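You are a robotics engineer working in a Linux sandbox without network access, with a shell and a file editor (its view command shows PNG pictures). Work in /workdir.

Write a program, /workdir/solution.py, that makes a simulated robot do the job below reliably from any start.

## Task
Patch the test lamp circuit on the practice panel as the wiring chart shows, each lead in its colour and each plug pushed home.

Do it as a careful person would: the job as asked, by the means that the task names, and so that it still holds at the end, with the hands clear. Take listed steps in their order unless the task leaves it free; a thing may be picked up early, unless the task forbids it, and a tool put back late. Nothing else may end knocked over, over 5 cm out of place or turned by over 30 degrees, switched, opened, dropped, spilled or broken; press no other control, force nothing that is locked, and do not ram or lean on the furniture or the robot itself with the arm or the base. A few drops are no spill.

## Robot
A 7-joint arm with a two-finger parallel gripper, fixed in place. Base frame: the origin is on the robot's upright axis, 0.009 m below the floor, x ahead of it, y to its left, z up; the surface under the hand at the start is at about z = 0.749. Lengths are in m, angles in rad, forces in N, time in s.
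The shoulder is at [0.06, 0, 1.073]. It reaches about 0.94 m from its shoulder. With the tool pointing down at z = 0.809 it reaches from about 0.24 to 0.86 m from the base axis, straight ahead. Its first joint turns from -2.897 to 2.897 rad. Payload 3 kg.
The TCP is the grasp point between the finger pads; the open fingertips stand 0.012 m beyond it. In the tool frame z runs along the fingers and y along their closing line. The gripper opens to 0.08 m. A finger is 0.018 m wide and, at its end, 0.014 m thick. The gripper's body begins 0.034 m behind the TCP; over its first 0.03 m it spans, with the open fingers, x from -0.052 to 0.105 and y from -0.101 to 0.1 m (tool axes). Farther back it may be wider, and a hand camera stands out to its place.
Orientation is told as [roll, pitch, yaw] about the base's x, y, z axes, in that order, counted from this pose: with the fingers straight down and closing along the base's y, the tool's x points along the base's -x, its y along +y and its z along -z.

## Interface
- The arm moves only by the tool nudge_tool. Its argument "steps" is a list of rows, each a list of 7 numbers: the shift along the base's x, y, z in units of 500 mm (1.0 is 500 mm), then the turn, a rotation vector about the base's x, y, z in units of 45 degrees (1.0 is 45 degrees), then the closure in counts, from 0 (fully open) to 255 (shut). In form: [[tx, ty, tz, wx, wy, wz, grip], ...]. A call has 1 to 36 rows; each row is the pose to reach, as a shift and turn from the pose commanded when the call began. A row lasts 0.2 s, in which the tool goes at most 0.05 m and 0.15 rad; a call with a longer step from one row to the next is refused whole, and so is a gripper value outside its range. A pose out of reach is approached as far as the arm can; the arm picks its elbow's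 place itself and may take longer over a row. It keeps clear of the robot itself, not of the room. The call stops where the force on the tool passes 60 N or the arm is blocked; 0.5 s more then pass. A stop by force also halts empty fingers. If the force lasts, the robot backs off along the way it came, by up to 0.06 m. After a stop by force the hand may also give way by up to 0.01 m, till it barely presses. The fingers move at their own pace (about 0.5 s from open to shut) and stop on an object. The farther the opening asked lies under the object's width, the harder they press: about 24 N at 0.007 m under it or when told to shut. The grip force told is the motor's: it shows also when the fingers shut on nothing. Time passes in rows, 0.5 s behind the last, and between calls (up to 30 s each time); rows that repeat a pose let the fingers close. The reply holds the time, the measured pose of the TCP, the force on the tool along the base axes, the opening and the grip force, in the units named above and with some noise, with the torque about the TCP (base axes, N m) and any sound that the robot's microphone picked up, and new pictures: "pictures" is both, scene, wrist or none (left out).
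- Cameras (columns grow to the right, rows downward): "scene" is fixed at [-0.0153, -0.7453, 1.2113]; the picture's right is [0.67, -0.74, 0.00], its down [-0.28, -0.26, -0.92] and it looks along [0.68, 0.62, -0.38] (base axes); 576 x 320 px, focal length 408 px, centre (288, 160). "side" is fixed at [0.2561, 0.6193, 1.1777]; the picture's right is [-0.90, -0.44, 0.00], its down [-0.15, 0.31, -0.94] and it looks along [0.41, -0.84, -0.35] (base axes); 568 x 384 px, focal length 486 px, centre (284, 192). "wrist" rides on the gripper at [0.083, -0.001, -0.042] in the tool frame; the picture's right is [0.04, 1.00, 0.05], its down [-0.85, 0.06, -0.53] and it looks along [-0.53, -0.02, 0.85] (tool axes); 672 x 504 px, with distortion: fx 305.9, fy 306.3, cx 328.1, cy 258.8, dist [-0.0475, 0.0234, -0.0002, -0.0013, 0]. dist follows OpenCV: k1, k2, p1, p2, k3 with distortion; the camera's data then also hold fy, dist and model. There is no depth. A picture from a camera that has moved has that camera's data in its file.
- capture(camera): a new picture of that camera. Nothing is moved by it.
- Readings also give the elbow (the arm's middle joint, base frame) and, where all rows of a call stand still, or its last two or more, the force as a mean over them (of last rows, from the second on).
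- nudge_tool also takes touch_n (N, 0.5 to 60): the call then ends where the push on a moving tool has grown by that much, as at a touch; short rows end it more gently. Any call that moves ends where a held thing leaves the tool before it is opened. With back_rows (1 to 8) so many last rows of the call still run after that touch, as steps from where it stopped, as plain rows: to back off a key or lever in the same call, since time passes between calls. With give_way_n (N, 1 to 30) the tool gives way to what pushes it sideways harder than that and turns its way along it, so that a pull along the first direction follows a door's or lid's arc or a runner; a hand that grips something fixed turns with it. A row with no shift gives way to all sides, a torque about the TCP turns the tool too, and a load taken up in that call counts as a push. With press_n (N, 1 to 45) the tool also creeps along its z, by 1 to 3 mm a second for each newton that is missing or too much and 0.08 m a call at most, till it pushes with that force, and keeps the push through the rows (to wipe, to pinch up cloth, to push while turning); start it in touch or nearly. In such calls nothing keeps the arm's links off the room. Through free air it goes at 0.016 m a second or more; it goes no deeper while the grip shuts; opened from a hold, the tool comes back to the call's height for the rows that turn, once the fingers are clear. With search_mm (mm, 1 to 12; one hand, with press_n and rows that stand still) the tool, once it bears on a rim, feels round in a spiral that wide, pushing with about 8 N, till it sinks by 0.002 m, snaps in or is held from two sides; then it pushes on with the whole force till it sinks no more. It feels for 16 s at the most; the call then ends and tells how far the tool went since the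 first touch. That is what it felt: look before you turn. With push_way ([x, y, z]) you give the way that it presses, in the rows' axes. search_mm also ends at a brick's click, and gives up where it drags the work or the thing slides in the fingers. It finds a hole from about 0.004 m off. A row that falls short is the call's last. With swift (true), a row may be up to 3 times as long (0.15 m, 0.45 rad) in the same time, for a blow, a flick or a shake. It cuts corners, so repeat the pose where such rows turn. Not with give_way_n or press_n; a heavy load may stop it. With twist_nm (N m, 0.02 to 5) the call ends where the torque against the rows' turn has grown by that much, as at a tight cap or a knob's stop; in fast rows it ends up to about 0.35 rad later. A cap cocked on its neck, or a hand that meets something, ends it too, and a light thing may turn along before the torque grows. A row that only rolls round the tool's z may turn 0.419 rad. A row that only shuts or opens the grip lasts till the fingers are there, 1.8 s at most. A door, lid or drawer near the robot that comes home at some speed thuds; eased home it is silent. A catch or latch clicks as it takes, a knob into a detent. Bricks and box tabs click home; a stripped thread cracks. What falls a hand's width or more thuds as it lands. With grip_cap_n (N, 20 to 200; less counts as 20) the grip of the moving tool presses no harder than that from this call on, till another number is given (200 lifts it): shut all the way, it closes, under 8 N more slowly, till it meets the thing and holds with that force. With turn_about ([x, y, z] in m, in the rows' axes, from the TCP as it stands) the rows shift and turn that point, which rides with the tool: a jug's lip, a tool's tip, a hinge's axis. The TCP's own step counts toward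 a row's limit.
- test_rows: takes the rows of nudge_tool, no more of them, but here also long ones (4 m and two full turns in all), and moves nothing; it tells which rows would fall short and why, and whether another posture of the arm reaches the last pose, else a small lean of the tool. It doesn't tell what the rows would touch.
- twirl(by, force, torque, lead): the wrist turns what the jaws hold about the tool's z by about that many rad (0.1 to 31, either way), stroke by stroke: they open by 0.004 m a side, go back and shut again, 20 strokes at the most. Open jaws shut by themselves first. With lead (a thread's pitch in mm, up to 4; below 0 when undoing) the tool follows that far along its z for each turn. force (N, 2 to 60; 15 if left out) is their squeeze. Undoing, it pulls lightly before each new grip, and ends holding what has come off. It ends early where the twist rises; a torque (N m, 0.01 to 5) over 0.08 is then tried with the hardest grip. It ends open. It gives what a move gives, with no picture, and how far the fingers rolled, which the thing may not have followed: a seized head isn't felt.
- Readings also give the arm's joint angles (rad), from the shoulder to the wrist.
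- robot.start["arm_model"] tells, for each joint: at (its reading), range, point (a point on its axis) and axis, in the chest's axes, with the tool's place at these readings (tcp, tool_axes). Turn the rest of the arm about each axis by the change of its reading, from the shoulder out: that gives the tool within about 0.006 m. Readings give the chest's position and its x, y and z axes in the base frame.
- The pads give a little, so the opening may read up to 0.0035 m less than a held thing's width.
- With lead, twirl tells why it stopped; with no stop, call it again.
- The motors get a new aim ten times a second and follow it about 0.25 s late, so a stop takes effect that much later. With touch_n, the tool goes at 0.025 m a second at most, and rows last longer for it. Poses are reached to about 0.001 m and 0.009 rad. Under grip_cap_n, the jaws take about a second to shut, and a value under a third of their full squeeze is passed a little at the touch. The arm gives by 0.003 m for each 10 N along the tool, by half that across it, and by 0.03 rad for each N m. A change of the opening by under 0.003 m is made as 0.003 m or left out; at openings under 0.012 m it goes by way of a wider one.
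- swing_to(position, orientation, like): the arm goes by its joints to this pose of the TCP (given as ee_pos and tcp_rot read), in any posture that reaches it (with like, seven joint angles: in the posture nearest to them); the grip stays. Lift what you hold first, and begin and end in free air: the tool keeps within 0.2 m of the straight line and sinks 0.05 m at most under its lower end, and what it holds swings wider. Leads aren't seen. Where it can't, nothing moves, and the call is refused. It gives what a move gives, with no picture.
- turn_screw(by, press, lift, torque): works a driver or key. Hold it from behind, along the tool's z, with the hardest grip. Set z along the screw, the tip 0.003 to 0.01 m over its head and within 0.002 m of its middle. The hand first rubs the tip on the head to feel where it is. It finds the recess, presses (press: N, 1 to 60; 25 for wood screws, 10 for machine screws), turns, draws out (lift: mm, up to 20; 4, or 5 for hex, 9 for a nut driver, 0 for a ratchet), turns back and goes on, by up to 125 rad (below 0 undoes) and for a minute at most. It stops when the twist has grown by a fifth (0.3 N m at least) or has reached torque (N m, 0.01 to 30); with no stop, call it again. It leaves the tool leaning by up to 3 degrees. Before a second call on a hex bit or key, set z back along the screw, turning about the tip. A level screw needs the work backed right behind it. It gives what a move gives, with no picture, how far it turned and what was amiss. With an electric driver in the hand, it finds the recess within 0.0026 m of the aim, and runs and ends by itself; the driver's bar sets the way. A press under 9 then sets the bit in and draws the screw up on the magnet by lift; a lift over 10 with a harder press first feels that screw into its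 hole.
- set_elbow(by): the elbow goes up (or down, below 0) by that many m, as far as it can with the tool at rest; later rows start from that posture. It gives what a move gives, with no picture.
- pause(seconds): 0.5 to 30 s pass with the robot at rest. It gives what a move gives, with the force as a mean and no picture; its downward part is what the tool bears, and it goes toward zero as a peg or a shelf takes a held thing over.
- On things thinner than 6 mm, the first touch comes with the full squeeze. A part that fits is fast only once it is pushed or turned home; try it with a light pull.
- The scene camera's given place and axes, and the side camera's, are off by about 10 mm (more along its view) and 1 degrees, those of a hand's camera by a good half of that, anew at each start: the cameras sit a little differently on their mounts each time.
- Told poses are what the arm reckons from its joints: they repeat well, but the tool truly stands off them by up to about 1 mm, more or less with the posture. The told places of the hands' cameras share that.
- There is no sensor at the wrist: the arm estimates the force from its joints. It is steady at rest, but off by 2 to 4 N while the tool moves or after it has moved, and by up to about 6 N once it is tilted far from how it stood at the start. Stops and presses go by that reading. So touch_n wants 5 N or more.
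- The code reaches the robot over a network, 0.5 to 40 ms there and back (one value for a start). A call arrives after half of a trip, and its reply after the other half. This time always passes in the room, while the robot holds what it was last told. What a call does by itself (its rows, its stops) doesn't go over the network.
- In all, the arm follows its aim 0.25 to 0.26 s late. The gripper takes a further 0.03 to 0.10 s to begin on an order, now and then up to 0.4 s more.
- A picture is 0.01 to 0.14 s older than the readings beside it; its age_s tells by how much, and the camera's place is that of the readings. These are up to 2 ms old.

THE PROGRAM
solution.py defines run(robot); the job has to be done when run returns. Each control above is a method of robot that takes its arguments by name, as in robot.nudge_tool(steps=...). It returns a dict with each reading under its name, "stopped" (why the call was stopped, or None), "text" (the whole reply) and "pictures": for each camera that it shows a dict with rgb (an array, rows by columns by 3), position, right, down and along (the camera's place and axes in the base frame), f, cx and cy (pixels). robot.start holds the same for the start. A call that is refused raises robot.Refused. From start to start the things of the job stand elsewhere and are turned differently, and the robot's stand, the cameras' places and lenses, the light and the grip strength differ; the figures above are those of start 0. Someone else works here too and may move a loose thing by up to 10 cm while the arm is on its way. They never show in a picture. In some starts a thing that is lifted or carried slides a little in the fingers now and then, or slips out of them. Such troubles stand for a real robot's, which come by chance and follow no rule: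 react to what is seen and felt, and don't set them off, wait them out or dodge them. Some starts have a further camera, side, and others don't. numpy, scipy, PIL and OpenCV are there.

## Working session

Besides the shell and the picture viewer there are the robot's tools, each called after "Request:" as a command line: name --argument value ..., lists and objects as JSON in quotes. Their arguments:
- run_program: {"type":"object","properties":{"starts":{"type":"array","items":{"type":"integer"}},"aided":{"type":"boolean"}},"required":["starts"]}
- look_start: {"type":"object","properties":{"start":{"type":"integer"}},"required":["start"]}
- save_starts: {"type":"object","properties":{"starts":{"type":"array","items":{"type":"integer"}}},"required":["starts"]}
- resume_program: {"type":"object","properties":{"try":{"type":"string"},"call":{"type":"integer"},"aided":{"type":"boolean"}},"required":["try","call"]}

Start 0 reads:
clock: 0.0
ee_pos: [0.3924, -0.1624, 1.0425]
tcp_rot: [0.0, 0.0, -0.002]
contact_force: [0.0, 0.0, 0.0]
torque: [0.0, 0.0, 0.0]
gripper_width: 0.08
grip_force: 0.1
joint angles: [-0.387, -0.522, -0.065, 2.663, -0.038, 1.0, -0.422]
elbow: [-0.0221, 0.0281, 1.388]
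chest position: [0.0002, 0.0002, 1.0731]
chest axes: [[1.0, 0.0, 0.0], [0.0, 1.0, 0.0], [0.0, 0.0, 1.0]]
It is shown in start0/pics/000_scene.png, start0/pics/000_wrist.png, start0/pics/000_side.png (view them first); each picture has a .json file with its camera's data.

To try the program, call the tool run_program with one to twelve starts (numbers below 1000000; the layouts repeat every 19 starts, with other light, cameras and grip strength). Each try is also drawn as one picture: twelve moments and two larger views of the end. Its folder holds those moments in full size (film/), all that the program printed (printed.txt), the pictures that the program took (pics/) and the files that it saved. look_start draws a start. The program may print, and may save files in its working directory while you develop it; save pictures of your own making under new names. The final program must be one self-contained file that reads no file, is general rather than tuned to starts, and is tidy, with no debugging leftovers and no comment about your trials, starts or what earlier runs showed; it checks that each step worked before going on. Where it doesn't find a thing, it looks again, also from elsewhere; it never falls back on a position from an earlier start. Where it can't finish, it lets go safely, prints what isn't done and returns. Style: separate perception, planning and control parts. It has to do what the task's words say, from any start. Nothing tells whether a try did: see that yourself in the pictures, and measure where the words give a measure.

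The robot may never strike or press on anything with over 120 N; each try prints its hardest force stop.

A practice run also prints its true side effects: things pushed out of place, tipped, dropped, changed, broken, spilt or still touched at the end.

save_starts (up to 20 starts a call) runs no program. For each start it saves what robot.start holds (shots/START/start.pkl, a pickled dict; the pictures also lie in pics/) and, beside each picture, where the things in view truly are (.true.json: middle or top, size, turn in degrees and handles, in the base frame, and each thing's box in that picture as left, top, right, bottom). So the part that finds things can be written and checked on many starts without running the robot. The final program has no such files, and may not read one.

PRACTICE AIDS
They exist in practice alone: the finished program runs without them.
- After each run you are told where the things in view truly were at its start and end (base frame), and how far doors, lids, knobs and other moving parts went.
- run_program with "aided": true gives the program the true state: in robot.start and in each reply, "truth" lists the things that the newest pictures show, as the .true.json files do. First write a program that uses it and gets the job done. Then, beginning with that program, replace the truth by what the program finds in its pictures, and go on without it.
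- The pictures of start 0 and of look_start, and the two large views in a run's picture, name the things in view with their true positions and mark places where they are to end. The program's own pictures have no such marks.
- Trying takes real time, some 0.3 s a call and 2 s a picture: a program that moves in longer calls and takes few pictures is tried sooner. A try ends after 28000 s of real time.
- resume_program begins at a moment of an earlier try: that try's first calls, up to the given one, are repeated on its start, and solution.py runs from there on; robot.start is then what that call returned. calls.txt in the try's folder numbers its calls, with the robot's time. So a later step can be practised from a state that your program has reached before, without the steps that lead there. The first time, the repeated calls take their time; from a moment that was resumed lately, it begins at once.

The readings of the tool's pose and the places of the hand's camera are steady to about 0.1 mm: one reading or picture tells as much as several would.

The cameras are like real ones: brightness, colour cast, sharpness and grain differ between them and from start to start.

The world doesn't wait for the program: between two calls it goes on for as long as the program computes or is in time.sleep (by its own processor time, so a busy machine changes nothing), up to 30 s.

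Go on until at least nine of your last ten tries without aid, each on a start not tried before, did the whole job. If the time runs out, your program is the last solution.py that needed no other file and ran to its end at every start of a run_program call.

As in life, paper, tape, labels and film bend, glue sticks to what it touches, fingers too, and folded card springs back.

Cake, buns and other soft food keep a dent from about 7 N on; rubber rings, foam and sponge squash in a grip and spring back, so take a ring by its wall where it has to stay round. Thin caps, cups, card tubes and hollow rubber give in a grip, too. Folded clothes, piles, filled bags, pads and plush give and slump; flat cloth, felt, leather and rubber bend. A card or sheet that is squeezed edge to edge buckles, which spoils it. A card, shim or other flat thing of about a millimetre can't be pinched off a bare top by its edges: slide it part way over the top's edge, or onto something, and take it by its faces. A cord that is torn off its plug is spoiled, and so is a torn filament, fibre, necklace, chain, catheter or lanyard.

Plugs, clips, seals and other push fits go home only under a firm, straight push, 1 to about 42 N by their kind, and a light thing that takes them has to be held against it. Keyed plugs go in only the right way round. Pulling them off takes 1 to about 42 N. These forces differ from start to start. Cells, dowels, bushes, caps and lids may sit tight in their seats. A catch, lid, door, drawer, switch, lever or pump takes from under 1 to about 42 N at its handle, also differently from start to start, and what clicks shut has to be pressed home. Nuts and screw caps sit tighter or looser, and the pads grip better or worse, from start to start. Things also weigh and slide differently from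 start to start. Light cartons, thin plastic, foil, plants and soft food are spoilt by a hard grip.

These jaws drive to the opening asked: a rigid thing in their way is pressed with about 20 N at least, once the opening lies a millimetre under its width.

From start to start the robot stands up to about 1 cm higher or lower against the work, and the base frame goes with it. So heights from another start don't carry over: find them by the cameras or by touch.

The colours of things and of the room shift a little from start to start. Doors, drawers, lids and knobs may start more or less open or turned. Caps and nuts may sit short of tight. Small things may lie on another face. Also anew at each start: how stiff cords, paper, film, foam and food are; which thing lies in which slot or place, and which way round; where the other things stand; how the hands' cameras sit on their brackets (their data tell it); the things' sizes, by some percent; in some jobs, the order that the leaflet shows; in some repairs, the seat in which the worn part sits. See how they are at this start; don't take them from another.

```bash
cd /workdir; ls -laR . | head -50; cat start0/pics/*.json; nproc; free -g
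```

```text
.:
total 16
drwxr-xr-x  4 agent agent 4096 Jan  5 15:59 .
drwxr-xr-x 22 root  root  4096 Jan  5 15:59 ..
drwxr-xr-x  2 agent agent 4096 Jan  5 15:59 pics
drwxr-xr-x  3 agent agent 4096 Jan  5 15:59 start0

./pics:
total 8
drwxr-xr-x 2 agent agent 4096 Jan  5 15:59 .
drwxr-xr-x 4 agent agent 4096 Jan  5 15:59 ..

./start0:
total 12
drwxr-xr-x 3 agent agent 4096 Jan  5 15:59 .
drwxr-xr-x 4 agent agent 4096 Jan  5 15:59 ..
drwxr-xr-x 2 agent agent 4096 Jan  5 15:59 pics

./start0/pics:
total 944
drwxr-xr-x 2 agent agent   4096 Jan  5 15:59 .
drwxr-xr-x 3 agent agent   4096 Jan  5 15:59 ..
-rw-r--r-- 1 agent agent    199 Jan  1  1970 000_scene.json
-rw-r--r-- 1 agent agent 267094 Jan  1  1970 000_scene.png
-rw-r--r-- 1 agent agent    197 Jan  1  1970 000_side.json
-rw-r--r-- 1 agent agent 281903 Jan  1  1970 000_side.png
-rw-r--r-- 1 agent agent    279 Jan  1  1970 000_wrist.json
-rw-r--r-- 1 agent agent 389219 Jan  1  1970 000_wrist.png
{"position": [-0.0153, -0.7453, 1.2113], "right": [0.6714, -0.7411, 0.0], "down": [-0.2831, -0.2565, -0.9241], "along": [0.6849, 0.6204, -0.382], "f": 408.4, "cx": 288.0, "cy": 160.0, "age_s": 0.071}{"position": [0.2561, 0.6193, 1.1777], "right": [-0.8996, -0.4367, 0.0], "down": [-0.1524, 0.3139, -0.9371], "along": [0.4093, -0.843, -0.349], "f": 486.2, "cx": 284.0, "cy": 192.0, "age_s": 0.102}{"position": [0.3091, -0.163, 1.0847], "right": [-0.0353, 0.9979, -0.0546], "down": [0.8477, 0.0588, 0.5272], "along": [0.5293, -0.0277, -0.848], "f": 305.9, "cx": 328.1, "cy": 258.8, "fy": 306.3, "dist": [-0.0475, 0.0234, -0.0002, -0.0013, 0], "model": "radial", "age_s": 0.025}2
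               total        used        free      shared  buff/cache   available
Mem:               3           0           3           0           0           3
Swap:              0           0           0
```

View /workdir/start0/pics/000_scene.png

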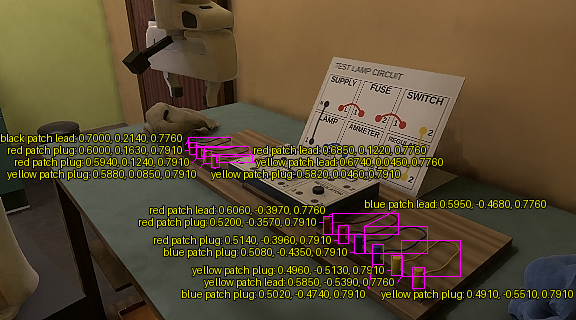

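View /workdir/start0/pics/000_wrist.png

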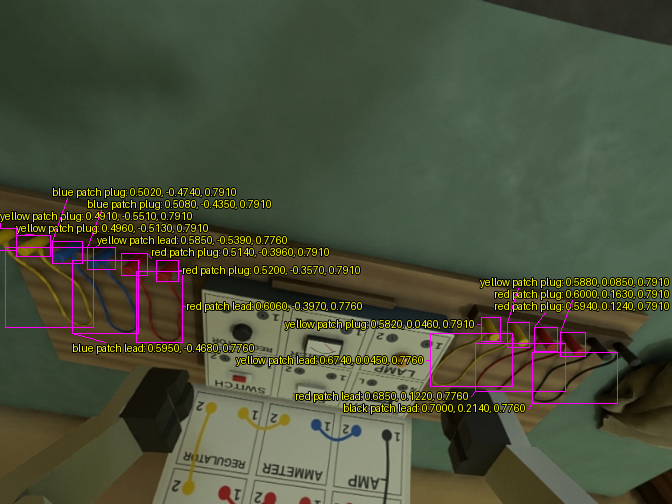

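View /workdir/start0/pics/000_side.png

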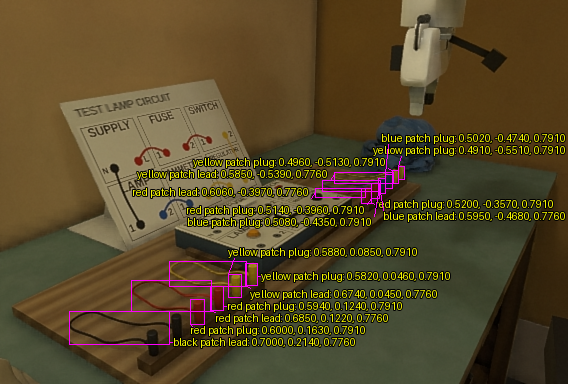

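Request:
save_starts --starts '[0,1,2,3,4,5,6,7,8,9,10,11,12,13,14,15,16,17,18]'

```text
shots/0: start.pkl, pics/000_scene.true.json, pics/000_wrist.true.json, pics/000_side.true.json
shots/1: start.pkl, pics/000_scene.true.json, pics/000_wrist.true.json, pics/000_side.true.json
shots/2: start.pkl, pics/000_scene.true.json, pics/000_wrist.true.json, pics/000_side.true.json
shots/3: start.pkl, pics/000_scene.true.json, pics/000_wrist.true.json, pics/000_side.true.json
shots/4: start.pkl, pics/000_scene.true.json, pics/000_wrist.true.json, pics/000_side.true.json
shots/5: start.pkl, pics/000_scene.true.json, pics/000_wrist.true.json, pics/000_side.true.json
shots/6: start.pkl, pics/000_scene.true.json, pics/000_wrist.true.json, pics/000_side.true.json
shots/7: start.pkl, pics/000_scene.true.json, pics/000_wrist.true.json, pics/000_side.true.json
shots/8: start.pkl, pics/000_scene.true.json, pics/000_wrist.true.json, pics/000_side.true.json
shots/9: start.pkl, pics/000_scene.true.json, pics/000_wrist.true.json, pics/000_side.true.json
shots/10: start.pkl, pics/000_scene.true.json, pics/000_wrist.true.json, pics/000_side.true.json
shots/11: start.pkl, pics/000_scene.true.json, pics/000_wrist.true.json, pics/000_side.true.json
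shots/12: start.pkl, pics/000_scene.true.json, pics/000_wrist.true.json, pics/000_side.true.json
shots/13: start.pkl, pics/000_scene.true.json, pics/000_wrist.true.json, pics/000_side.true.json
shots/14: start.pkl, pics/000_scene.true.json, pics/000_wrist.true.json, pics/000_side.true.json
shots/15: start.pkl, pics/000_scene.true.json, pics/000_wrist.true.json, pics/000_side.true.json
shots/16: start.pkl, pics/000_scene.true.json, pics/000_wrist.true.json, pics/000_side.true.json
shots/17: start.pkl, pics/000_scene.true.json, pics/000_wrist.true.json, pics/000_side.true.json
shots/18: start.pkl, pics/000_scene.true.json, pics/000_wrist.true.json, pics/000_side.true.json
```

```bash
cd /workdir; ls -R shots/0; for c in scene wrist side; do echo $c; cat shots/0/pics/000_$c.true.json; echo; done; python3 -c "
import pickle
d=pickle.load(open('shots/0/start.pkl','rb'))
for k,v in d.items():
    if k!='pictures': print(k,v)
for k,v in d['pictures'].items(): print(k,{a:(b if a!='rgb' else b.shape) for a,b in v.items()})
"; python3 -c "import cv2,scipy,numpy,sys;print(cv2.__version__,scipy.__version__,numpy.__version__,sys.version)"; pip list 2>/dev/null
```

```text
shots/0:
pics
start.pkl

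shots/0/pics:
000_scene.json
000_scene.png
000_scene.true.json
000_side.json
000_side.png
000_side.true.json
000_wrist.json
000_wrist.png
000_wrist.true.json
scene
{"time_s": 0.0, "things": [{"name": "red patch lead", "centre": [0.685, 0.122, 0.776], "corners": [[0.605, 0.122, 0.795], [0.742, 0.089, 0.768], [0.752, 0.122, 0.768], [0.612, 0.16, 0.795]], "top_z": 0.795, "box": [201, 146, 249, 156]}, {"name": "red patch plug", "centre": [0.594, 0.124, 0.791], "size": [0.013, 0.013, 0.047], "yaw": -100.0, "tilt": 0, "foot_top_z": [0.767, 0.815], "box": [196, 146, 204, 158]}, {"name": "red patch plug", "centre": [0.6, 0.163, 0.791], "size": [0.013, 0.013, 0.047], "yaw": -101.0, "tilt": 0, "foot_top_z": [0.767, 0.815], "box": [189, 142, 196, 154]}, {"name": "red patch lead", "centre": [0.606, -0.397, 0.776], "corners": [[0.526, -0.398, 0.795], [0.671, -0.427, 0.768], [0.677, -0.399, 0.768], [0.532, -0.36, 0.795]], "top_z": 0.795, "box": [332, 213, 398, 234]}, {"name": "red patch plug", "centre": [0.52, -0.357, 0.791], "size": [0.013, 0.013, 0.047], "yaw": -100.0, "tilt": 0, "foot_top_z": [0.767, 0.815], "box": [323, 216, 332, 234]}, {"name": "red patch plug", "centre": [0.514, -0.396, 0.791], "size": [0.013, 0.013, 0.047], "yaw": -101.0, "tilt": 0, "foot_top_z": [0.767, 0.815], "box": [338, 225, 348, 243]}, {"name": "yellow patch lead", "centre": [0.674, 0.045, 0.776], "corners": [[0.593, 0.044, 0.795], [0.734, 0.014, 0.768], [0.739, 0.045, 0.768], [0.6, 0.083, 0.795]], "top_z": 0.795, "box": [216, 154, 252, 162]}, {"name": "yellow patch plug", "centre": [0.582, 0.046, 0.791], "size": [0.013, 0.013, 0.047], "yaw": -101.0, "tilt": 0, "foot_top_z": [0.767, 0.815], "box": [211, 154, 219, 167]}, {"name": "yellow patch plug", "centre": [0.588, 0.085, 0.791], "size": [0.013, 0.013,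 0.047], "yaw": -101.0, "tilt": 0, "foot_top_z": [0.767, 0.815], "box": [203, 150, 211, 163]}, {"name": "yellow patch lead", "centre": [0.585, -0.539, 0.776], "corners": [[0.508, -0.514, 0.795], [0.502, -0.553, 0.795], [0.652, -0.558, 0.768], [0.652, -0.527, 0.768]], "top_z": 0.795, "box": [401, 240, 460, 276]}, {"name": "yellow patch plug", "centre": [0.496, -0.513, 0.791], "size": [0.013, 0.013, 0.047], "yaw": -97.0, "tilt": 0, "foot_top_z": [0.767, 0.815], "box": [391, 255, 402, 275]}, {"name": "yellow patch plug", "centre": [0.491, -0.551, 0.791], "size": [0.013, 0.013, 0.047], "yaw": -97.0, "tilt": 0, "foot_top_z": [0.767, 0.815], "box": [412, 267, 424, 288]}, {"name": "blue patch lead", "centre": [0.595, -0.468, 0.776], "corners": [[0.52, -0.437, 0.795], [0.514, -0.476, 0.795], [0.658, -0.493, 0.768], [0.662, -0.462, 0.768]], "top_z": 0.795, "box": [364, 226, 427, 253]}, {"name": "blue patch plug", "centre": [0.508, -0.435, 0.791], "size": [0.013, 0.013, 0.047], "yaw": -99.0, "tilt": 0, "foot_top_z": [0.767, 0.815], "box": [354, 234, 365, 253]}, {"name": "blue patch plug", "centre": [0.502, -0.474, 0.791], "size": [0.013, 0.013, 0.047], "yaw": -99.0, "tilt": 0, "foot_top_z": [0.767, 0.815], "box": [372, 244, 383, 264]}, {"name": "black patch lead", "centre": [0.7, 0.214, 0.776], "corners": [[0.623, 0.239, 0.795], [0.618, 0.2, 0.795], [0.767, 0.195, 0.768], [0.769, 0.227, 0.768]], "top_z": 0.795, "box": [188, 137, 231, 147]}]}
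wrist
{"time_s": 0.0, "things": [{"name": "red patch lead", "centre": [0.685, 0.122, 0.776], "corners": [[0.605, 0.122, 0.795], [0.742, 0.089, 0.768], [0.752, 0.122, 0.768], [0.612, 0.16, 0.795]], "top_z": 0.795, "box": [475, 343, 565, 391]}, {"name": "red patch plug", "centre": [0.594, 0.124, 0.791], "size": [0.013, 0.013, 0.047], "yaw": -100.0, "tilt": 0, "foot_top_z": [0.767, 0.815], "box": [534, 327, 557, 351]}, {"name": "red patch plug", "centre": [0.6, 0.163, 0.791], "size": [0.013, 0.013, 0.047], "yaw": -101.0, "tilt": 0, "foot_top_z": [0.767, 0.815], "box": [560, 332, 585, 356]}, {"name": "red patch lead", "centre": [0.606, -0.397, 0.776], "corners": [[0.526, -0.398, 0.795], [0.671, -0.427, 0.768], [0.677, -0.399, 0.768], [0.532, -0.36, 0.795]], "top_z": 0.795, "box": [136, 271, 182, 342]}, {"name": "red patch plug", "centre": [0.52, -0.357, 0.791], "size": [0.013, 0.013, 0.047], "yaw": -100.0, "tilt": 0, "foot_top_z": [0.767, 0.815], "box": [156, 260, 178, 281]}, {"name": "red patch plug", "centre": [0.514, -0.396, 0.791], "size": [0.013, 0.013, 0.047], "yaw": -101.0, "tilt": 0, "foot_top_z": [0.767, 0.815], "box": [121, 253, 147, 275]}, {"name": "yellow patch lead", "centre": [0.674, 0.045, 0.776], "corners": [[0.593, 0.044, 0.795], [0.734, 0.014, 0.768], [0.739, 0.045, 0.768], [0.6, 0.083, 0.795]], "top_z": 0.795, "box": [430, 333, 512, 386]}, {"name": "yellow patch plug", "centre": [0.582, 0.046, 0.791], "size": [0.013, 0.013, 0.047], "yaw": -101.0, "tilt": 0, "foot_top_z": [0.767, 0.815], "box": [481, 317, 500, 341]}, {"name": "yellow patch plug", "centre": [0.588, 0.085, 0.791], "size": [0.013, 0.013, 0.047], "yaw": -101.0, "tilt": 0, "foot_top_z": [0.767, 0.815], "box": [507, 322, 529, 347]}, {"name": "yellow patch lead", "centre": [0.585, -0.539, 0.776],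 "corners": [[0.508, -0.514, 0.795], [0.502, -0.553, 0.795], [0.652, -0.558, 0.768], [0.652, -0.527, 0.768]], "top_z": 0.795, "box": [5, 247, 93, 327]}, {"name": "yellow patch plug", "centre": [0.496, -0.513, 0.791], "size": [0.013, 0.013, 0.047], "yaw": -97.0, "tilt": 0, "foot_top_z": [0.767, 0.815], "box": [16, 235, 50, 256]}, {"name": "yellow patch plug", "centre": [0.491, -0.551, 0.791], "size": [0.013, 0.013, 0.047], "yaw": -97.0, "tilt": 0, "foot_top_z": [0.767, 0.815], "box": [-20, 228, 16, 250]}, {"name": "blue patch lead", "centre": [0.595, -0.468, 0.776], "corners": [[0.52, -0.437, 0.795], [0.514, -0.476, 0.795], [0.658, -0.493, 0.768], [0.662, -0.462, 0.768]], "top_z": 0.795, "box": [72, 260, 138, 333]}, {"name": "blue patch plug", "centre": [0.508, -0.435, 0.791], "size": [0.013, 0.013, 0.047], "yaw": -99.0, "tilt": 0, "foot_top_z": [0.767, 0.815], "box": [87, 247, 115, 269]}, {"name": "blue patch plug", "centre": [0.502, -0.474, 0.791], "size": [0.013, 0.013, 0.047], "yaw": -99.0, "tilt": 0, "foot_top_z": [0.767, 0.815], "box": [52, 241, 82, 263]}, {"name": "black patch lead", "centre": [0.7, 0.214, 0.776], "corners": [[0.623, 0.239, 0.795], [0.618, 0.2, 0.795], [0.767, 0.195, 0.768], [0.769, 0.227, 0.768]], "top_z": 0.795, "box": [532, 352, 617, 403]}]}
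side
{"time_s": 0.0, "things": [{"name": "red patch lead", "centre": [0.685, 0.122, 0.776], "corners": [[0.605, 0.122, 0.795], [0.742, 0.089, 0.768], [0.752, 0.122, 0.768], [0.612, 0.16, 0.795]], "top_z": 0.795, "box": [131, 280, 211, 311]}, {"name": "red patch plug", "centre": [0.594, 0.124, 0.791], "size": [0.013, 0.013, 0.047], "yaw": -100.0, "tilt": 0, "foot_top_z": [0.767, 0.815], "box": [210, 286, 223, 310]}, {"name": "red patch plug", "centre": [0.6, 0.163, 0.791], "size": [0.013, 0.013, 0.047], "yaw": -101.0, "tilt": 0, "foot_top_z": [0.767, 0.815], "box": [190, 299, 204, 324]}, {"name": "red patch lead", "centre": [0.606, -0.397, 0.776], "corners": [[0.526, -0.398, 0.795], [0.671, -0.427, 0.768], [0.677, -0.399, 0.768], [0.532, -0.36, 0.795]], "top_z": 0.795, "box": [315, 188, 365, 197]}, {"name": "red patch plug", "centre": [0.52, -0.357, 0.791], "size": [0.013, 0.013, 0.047], "yaw": -100.0, "tilt": 0, "foot_top_z": [0.767, 0.815], "box": [361, 188, 371, 203]}, {"name": "red patch plug", "centre": [0.514, -0.396, 0.791], "size": [0.013, 0.013, 0.047], "yaw": -101.0, "tilt": 0, "foot_top_z": [0.767, 0.815], "box": [371, 183, 379, 198]}, {"name": "yellow patch lead", "centre": [0.674, 0.045, 0.776], "corners": [[0.593, 0.044, 0.795], [0.734, 0.014, 0.768], [0.739, 0.045, 0.768], [0.6, 0.083, 0.795]], "top_z": 0.795, "box": [169, 261, 246, 286]}, {"name": "yellow patch plug", "centre": [0.582, 0.046, 0.791], "size": [0.013, 0.013, 0.047], "yaw": -101.0, "tilt": 0, "foot_top_z": [0.767, 0.815], "box": [245, 263, 257, 285]}, {"name": "yellow patch plug", "centre": [0.588, 0.085, 0.791], "size": [0.013, 0.013, 0.047], "yaw": -101.0, "tilt": 0, "foot_top_z": [0.767, 0.815], "box": [228, 274, 241, 297]}, {"name": "yellow patch lead", "centre": [0.585, -0.539, 0.776], "corners":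 [[0.508, -0.514, 0.795], [0.502, -0.553, 0.795], [0.652, -0.558, 0.768], [0.652, -0.527, 0.768]], "top_z": 0.795, "box": [334, 172, 393, 183]}, {"name": "yellow patch plug", "centre": [0.496, -0.513, 0.791], "size": [0.013, 0.013, 0.047], "yaw": -97.0, "tilt": 0, "foot_top_z": [0.767, 0.815], "box": [392, 170, 398, 183]}, {"name": "yellow patch plug", "centre": [0.491, -0.551, 0.791], "size": [0.013, 0.013, 0.047], "yaw": -97.0, "tilt": 0, "foot_top_z": [0.767, 0.815], "box": [398, 166, 404, 179]}, {"name": "blue patch lead", "centre": [0.595, -0.468, 0.776], "corners": [[0.52, -0.437, 0.795], [0.514, -0.476, 0.795], [0.658, -0.493, 0.768], [0.662, -0.462, 0.768]], "top_z": 0.795, "box": [322, 180, 380, 191]}, {"name": "blue patch plug", "centre": [0.508, -0.435, 0.791], "size": [0.013, 0.013, 0.047], "yaw": -99.0, "tilt": 0, "foot_top_z": [0.767, 0.815], "box": [378, 178, 385, 193]}, {"name": "blue patch plug", "centre": [0.502, -0.474, 0.791], "size": [0.013, 0.013, 0.047], "yaw": -99.0, "tilt": 0, "foot_top_z": [0.767, 0.815], "box": [385, 174, 392, 188]}, {"name": "black patch lead", "centre": [0.7, 0.214, 0.776], "corners": [[0.623, 0.239, 0.795], [0.618, 0.2, 0.795], [0.767, 0.195, 0.768], [0.769, 0.227, 0.768]], "top_z": 0.795, "box": [69, 311, 169, 344]}]}
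stopped None
text clock: 0.0
ee_pos: [0.3924, -0.1624, 1.0425]
tcp_rot: [0.0, 0.0, -0.002]
contact_force: [0.0, 0.0, 0.0]
torque: [0.0, 0.0, 0.0]
gripper_width: 0.08
grip_force: 0.1
joint angles: [-0.387, -0.522, -0.065, 2.663, -0.038, 1.0, -0.422]
elbow: [-0.0221, 0.0281, 1.388]
chest position: [0.0002, 0.0002, 1.0731]
chest axes: [[1.0, 0.0, 0.0], [0.0, 1.0, 0.0], [0.0, 0.0, 1.0]]
clock 0.0
ee_pos [0.3924, -0.1624, 1.0425]
tcp_rot [0.0, 0.0, -0.002]
contact_force [0.0, 0.0, 0.0]
torque [0.0, 0.0, 0.0]
gripper_width 0.08
grip_force 0.1
joint angles [-0.387, -0.522, -0.065, 2.663, -0.038, 1.0, -0.422]
elbow [-0.0221, 0.0281, 1.388]
chest position [0.0002, 0.0002, 1.0731]
chest axes [[1.0, 0.0, 0.0], [0.0, 1.0, 0.0], [0.0, 0.0, 1.0]]
arm_model {'at': [-0.38746, -0.52133, -0.06493, 2.66355, -0.03805, 0.9992, -0.4222], 'range': [[-2.86234, 2.86234], [-1.72788, 1.72788], [-2.86234, 2.86234], [0.10472, 3.03687], [-2.86234, 2.86234], [-0.57596, 3.12414], [-3.64774, 2.07694]], 'point': [[0.06, 0.0, 0.0], [0.06, 0.0, 0.0], [-0.0857, 0.0595, 0.274], [-0.0216, 0.0275, 0.315], [0.3122, -0.1262, 0.1765], [0.3122, -0.1262, 0.1765], [0.3924, -0.1623, 0.0694]], 'axis': [[0.0, 0.0, 1.0], [0.3779, 0.9259, 0.0], [-0.4611, 0.1882, 0.8672], [0.4292, 0.9026, 0.0323], [0.7667, -0.3452, -0.5413], [0.4107, 0.9118, 0.0004], [-0.0003, 0.0005, -1.0]], 'slides': [False, False, False, False, False, False, False], 'tcp': [0.3923, -0.1623, -0.0306], 'tool_axes': [[-1.0, 0.0011, 0.0003], [0.0011, 1.0, 0.0005], [-0.0003, 0.0005, -1.0]]}
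scene {'position': array([-0.0153, -0.7453,  1.2113]), 'right': array([ 0.6714, -0.7411,  0.    ]), 'down': array([-0.2831, -0.2565, -0.9241]), 'along': array([ 0.6849,  0.6204, -0.382 ]), 'f': 408.4, 'cx': 288.0, 'cy': 160.0, 'age_s': 0.071, 'rgb': (320, 576, 3)}
wrist {'position': array([ 0.3091, -0.163 ,  1.0847]), 'right': array([-0.0353,  0.9979, -0.0546]), 'down': array([0.8477, 0.0588, 0.5272]), 'along': array([ 0.5293, -0.0277, -0.848 ]), 'f': 305.9, 'cx': 328.1, 'cy': 258.8, 'fy': 306.3, 'dist': array([-0.0475,  0.0234, -0.0002, -0.0013,  0.    ]), 'model': 'radial', 'age_s': 0.025, 'rgb': (504, 672, 3)}
side {'position': array([0.2561, 0.6193, 1.1777]), 'right': array([-0.8996, -0.4367,  0.    ]), 'down': array([-0.1524,  0.3139, -0.9371]), 'along': array([ 0.4093, -0.843 , -0.349 ]), 'f': 486.2, 'cx': 284.0, 'cy': 192.0, 'age_s': 0.102, 'rgb': (384, 568, 3)}
4.12.0 1.16.1 2.3.5 3.13.15 (main, Aug  5 2026, 12:25:43) [GCC 15.3.0]
```

```bash
cd /workdir; mkdir -p v; cat > util.py <<'E'
import pickle, numpy as np, cv2
def load(s): return pickle.load(open(f'/workdir/shots/{s}/start.pkl','rb'))
def save(p,im): cv2.imwrite(p,np.ascontiguousarray(im[...,::-1]) if im.ndim==3 else im)
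def up(im,k): return cv2.resize(im,None,fx=k,fy=k,interpolation=cv2.INTER_CUBIC)
def grid(ims,n):
    h=max(i.shape[0] for i in ims); w=max(i.shape[1] for i in ims)
    r=(len(ims)+n-1)//n
    o=np.zeros((r*h,n*w,3),np.uint8)
    for k,i in enumerate(ims):
        if i.ndim==2: i=np.dstack([i]*3)
        o[k//n*h:k//n*h+i.shape[0],k%n*w:k%n*w+i.shape[1]]=i
    return o
E
python3 -c "
from util import *
d=load(0)
for c in d['pictures']: save(f'v/s0_{c}.png',up(d['pictures'][c]['rgb'],2.5))
save('v/scenes.png',grid([load(s)['pictures']['scene']['rgb'] for s in range(12)],3))
save('v/wrists.png',grid([load(s)['pictures']['wrist']['rgb'] for s in range(1,10)],3))
save('v/wrists2.png',grid([load(s)['pictures']['wrist']['rgb'] for s in range(10,19)],3))
for s in range(19):
    d=load(s); print(s,d['ee_pos'],d['tcp_rot'],d['joint angles'],[(k,v['rgb'].shape,v['f']) for k,v in d['pictures'].items()], d['chest position'])
"
```

```text
0 [0.3924, -0.1624, 1.0425] [0.0, 0.0, -0.002] [-0.387, -0.522, -0.065, 2.663, -0.038, 1.0, -0.422] [('scene', (320, 576, 3), 408.4), ('wrist', (504, 672, 3), 305.9), ('side', (384, 568, 3), 486.2)] [0.0002, 0.0002, 1.0731]
1 [0.4467, -0.1893, 1.0258] [0.0, 0.0, -0.002] [0.19, -0.365, -0.63, 2.508, -0.262, 0.949, -0.251] [('scene', (320, 576, 3), 439.6), ('wrist', (504, 672, 3), 273.8), ('side', (384, 568, 3), 492.0)] [-0.0, -0.0001, 1.073]
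2 [0.4123, 0.3702, 1.0548] [0.0, 0.0, 0.0] [0.808, -0.091, 0.002, 2.22, 0.0, 1.014, 0.81] [('scene', (320, 576, 3), 418.0), ('wrist', (504, 672, 3), 313.2), ('side', (384, 568, 3), 458.4)] [0.0001, -0.0, 1.073]
3 [0.4023, 0.0834, 1.0525] [0.0, 0.0, -0.002] [0.23, -0.597, 0.009, 2.693, 0.007, 1.045, 0.236] [('scene', (320, 576, 3), 439.6), ('wrist', (504, 672, 3), 303.8), ('side', (384, 568, 3), 502.1)] [0.0001, 0.0001, 1.073]
4 [0.4447, 0.2859, 1.0699] [0.0, 0.0, 0.0] [0.632, -0.201, 0.007, 2.299, 0.002, 1.044, 0.637] [('scene', (320, 576, 3), 439.6), ('wrist', (504, 672, 3), 355.1), ('side', (384, 568, 3), 518.2)] [0.0, 0.0, 1.0731]
5 [0.5046, 0.2268, 1.1123] [0.002, 0.0, 0.0] [0.454, -0.175, 0.016, 2.161, 0.003, 1.155, 0.469] [('scene', (320, 576, 3), 418.7), ('wrist', (504, 672, 3), 330.3), ('side', (384, 568, 3), 527.5)] [0.0, -0.0001, 1.073]
6 [0.3578, -0.2583, 1.0711] [0.001, 0.0, 0.002] [-0.225, -0.522, -0.452, 2.539, -0.246, 1.094, -0.51] [('scene', (320, 576, 3), 417.0), ('wrist', (504, 672, 3), 295.5), ('side', (384, 568, 3), 483.8)] [-0.0, -0.0001, 1.0729]
7 [0.4903, 0.1131, 1.0225] [0.0, 0.0, 0.0] [0.253, -0.246, 0.003, 2.477, 0.002, 0.913, 0.257] [('scene', (320, 576, 3), 413.7), ('wrist', (504, 672, 3), 328.4), ('side', (384, 568, 3), 475.0)] [-0.0, 0.0001, 1.0732]
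8 [0.3349, -0.2157, 1.0554] [0.0, 0.0, 0.0] [-0.562, -0.613, -0.099, 2.695, -0.066, 1.059, -0.611] [('scene', (320, 576, 3), 402.8), ('wrist', (504, 672, 3), 313.8), ('side', (384, 568, 3), 527.5)] [0.0002, 0.0, 1.073]
9 [0.3879, 0.2734, 1.1045] [0.0, 0.0, 0.0] [0.686, -0.393, 0.009, 2.393, 0.003, 1.141, 0.693] [('scene', (320, 576, 3), 439.6), ('wrist', (504, 672, 3), 307.8), ('side', (384, 568, 3), 527.5)] [-0.0001, 0.0001, 1.0732]
10 [0.3848, 0.2419, 1.0979] [0.002, -0.002, 0.0] [0.632, -0.459, 0.007, 2.468, 0.003, 1.131, 0.637] [('scene', (320, 576, 3), 439.6), ('wrist', (504, 672, 3), 289.7), ('side', (384, 568, 3), 506.9)] [-0.0003, -0.0002, 1.0728]
11 [0.5376, -0.0503, 1.0314] [0.0, 0.0, 0.0] [0.103, -0.157, -0.204, 2.353, -0.038, 0.942, -0.075] [('scene', (320, 576, 3), 435.6), ('wrist', (504, 672, 3), 368.6), ('side', (384, 568, 3), 447.3)] [0.0002, -0.0002, 1.0731]
12 [0.2709, 0.403, 1.0191] [0.002, -0.002, 0.0] [1.077, -0.213, 0.012, 2.452, 0.003, 0.899, 1.087] [('scene', (320, 576, 3), 399.1), ('wrist', (504, 672, 3), 311.8), ('side', (384, 568, 3), 503.7)] [-0.0, 0.0, 1.073]
13 [0.4825, -0.0496, 1.0222] [0.0, 0.0, 0.0] [-0.096, -0.305, -0.019, 2.536, -0.007, 0.911, -0.112] [('scene', (320, 576, 3), 439.6), ('wrist', (504, 672, 3), 296.0), ('side', (384, 568, 3), 506.6)] [0.0001, 0.0, 1.0731]
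14 [0.4368, -0.0657, 1.0639] [0.0, 0.0, 0.0] [-0.15, -0.503, -0.023, 2.592, -0.012, 1.052, -0.164] [('scene', (320, 576, 3), 395.0), ('wrist', (504, 672, 3), 283.7), ('side', (384, 568, 3), 478.3)] [-0.0, 0.0001, 1.073]
15 [0.3491, 0.3368, 1.0979] [0.0, 0.0, 0.0] [0.855, -0.333, 0.005, 2.358, 0.002, 1.119, 0.859] [('scene', (320, 576, 3), 425.2), ('wrist', (504, 672, 3), 281.0), ('side', (384, 568, 3), 502.1)] [0.0, 0.0001, 1.0732]
16 [0.4869, 0.2041, 1.0973] [0.0, 0.0, 0.0] [0.431, -0.243, 0.012, 2.271, 0.003, 1.115, 0.443] [('scene', (320, 576, 3), 433.3), ('wrist', (504, 672, 3), 286.4), ('side', (384, 568, 3), 527.5)] [0.0002, 0.0001, 1.073]
17 [0.4039, -0.2172, 1.033] [0.0, 0.002, 0.0] [-0.042, -0.435, -0.506, 2.567, -0.25, 0.976, -0.367] [('scene', (320, 576, 3), 433.2), ('wrist', (504, 672, 3), 309.7), ('side', (384, 568, 3), 507.8)] [-0.0, 0.0, 1.073]
18 [0.2588, -0.3699, 1.0902] [0.002, 0.0, -0.002] [-1.052, -0.403, -0.023, 2.438, -0.009, 1.107, -1.068] [('scene', (320, 576, 3), 439.6), ('wrist', (504, 672, 3), 287.3), ('side', (384, 568, 3), 456.7)] [0.0001, 0.0001, 1.073]
```

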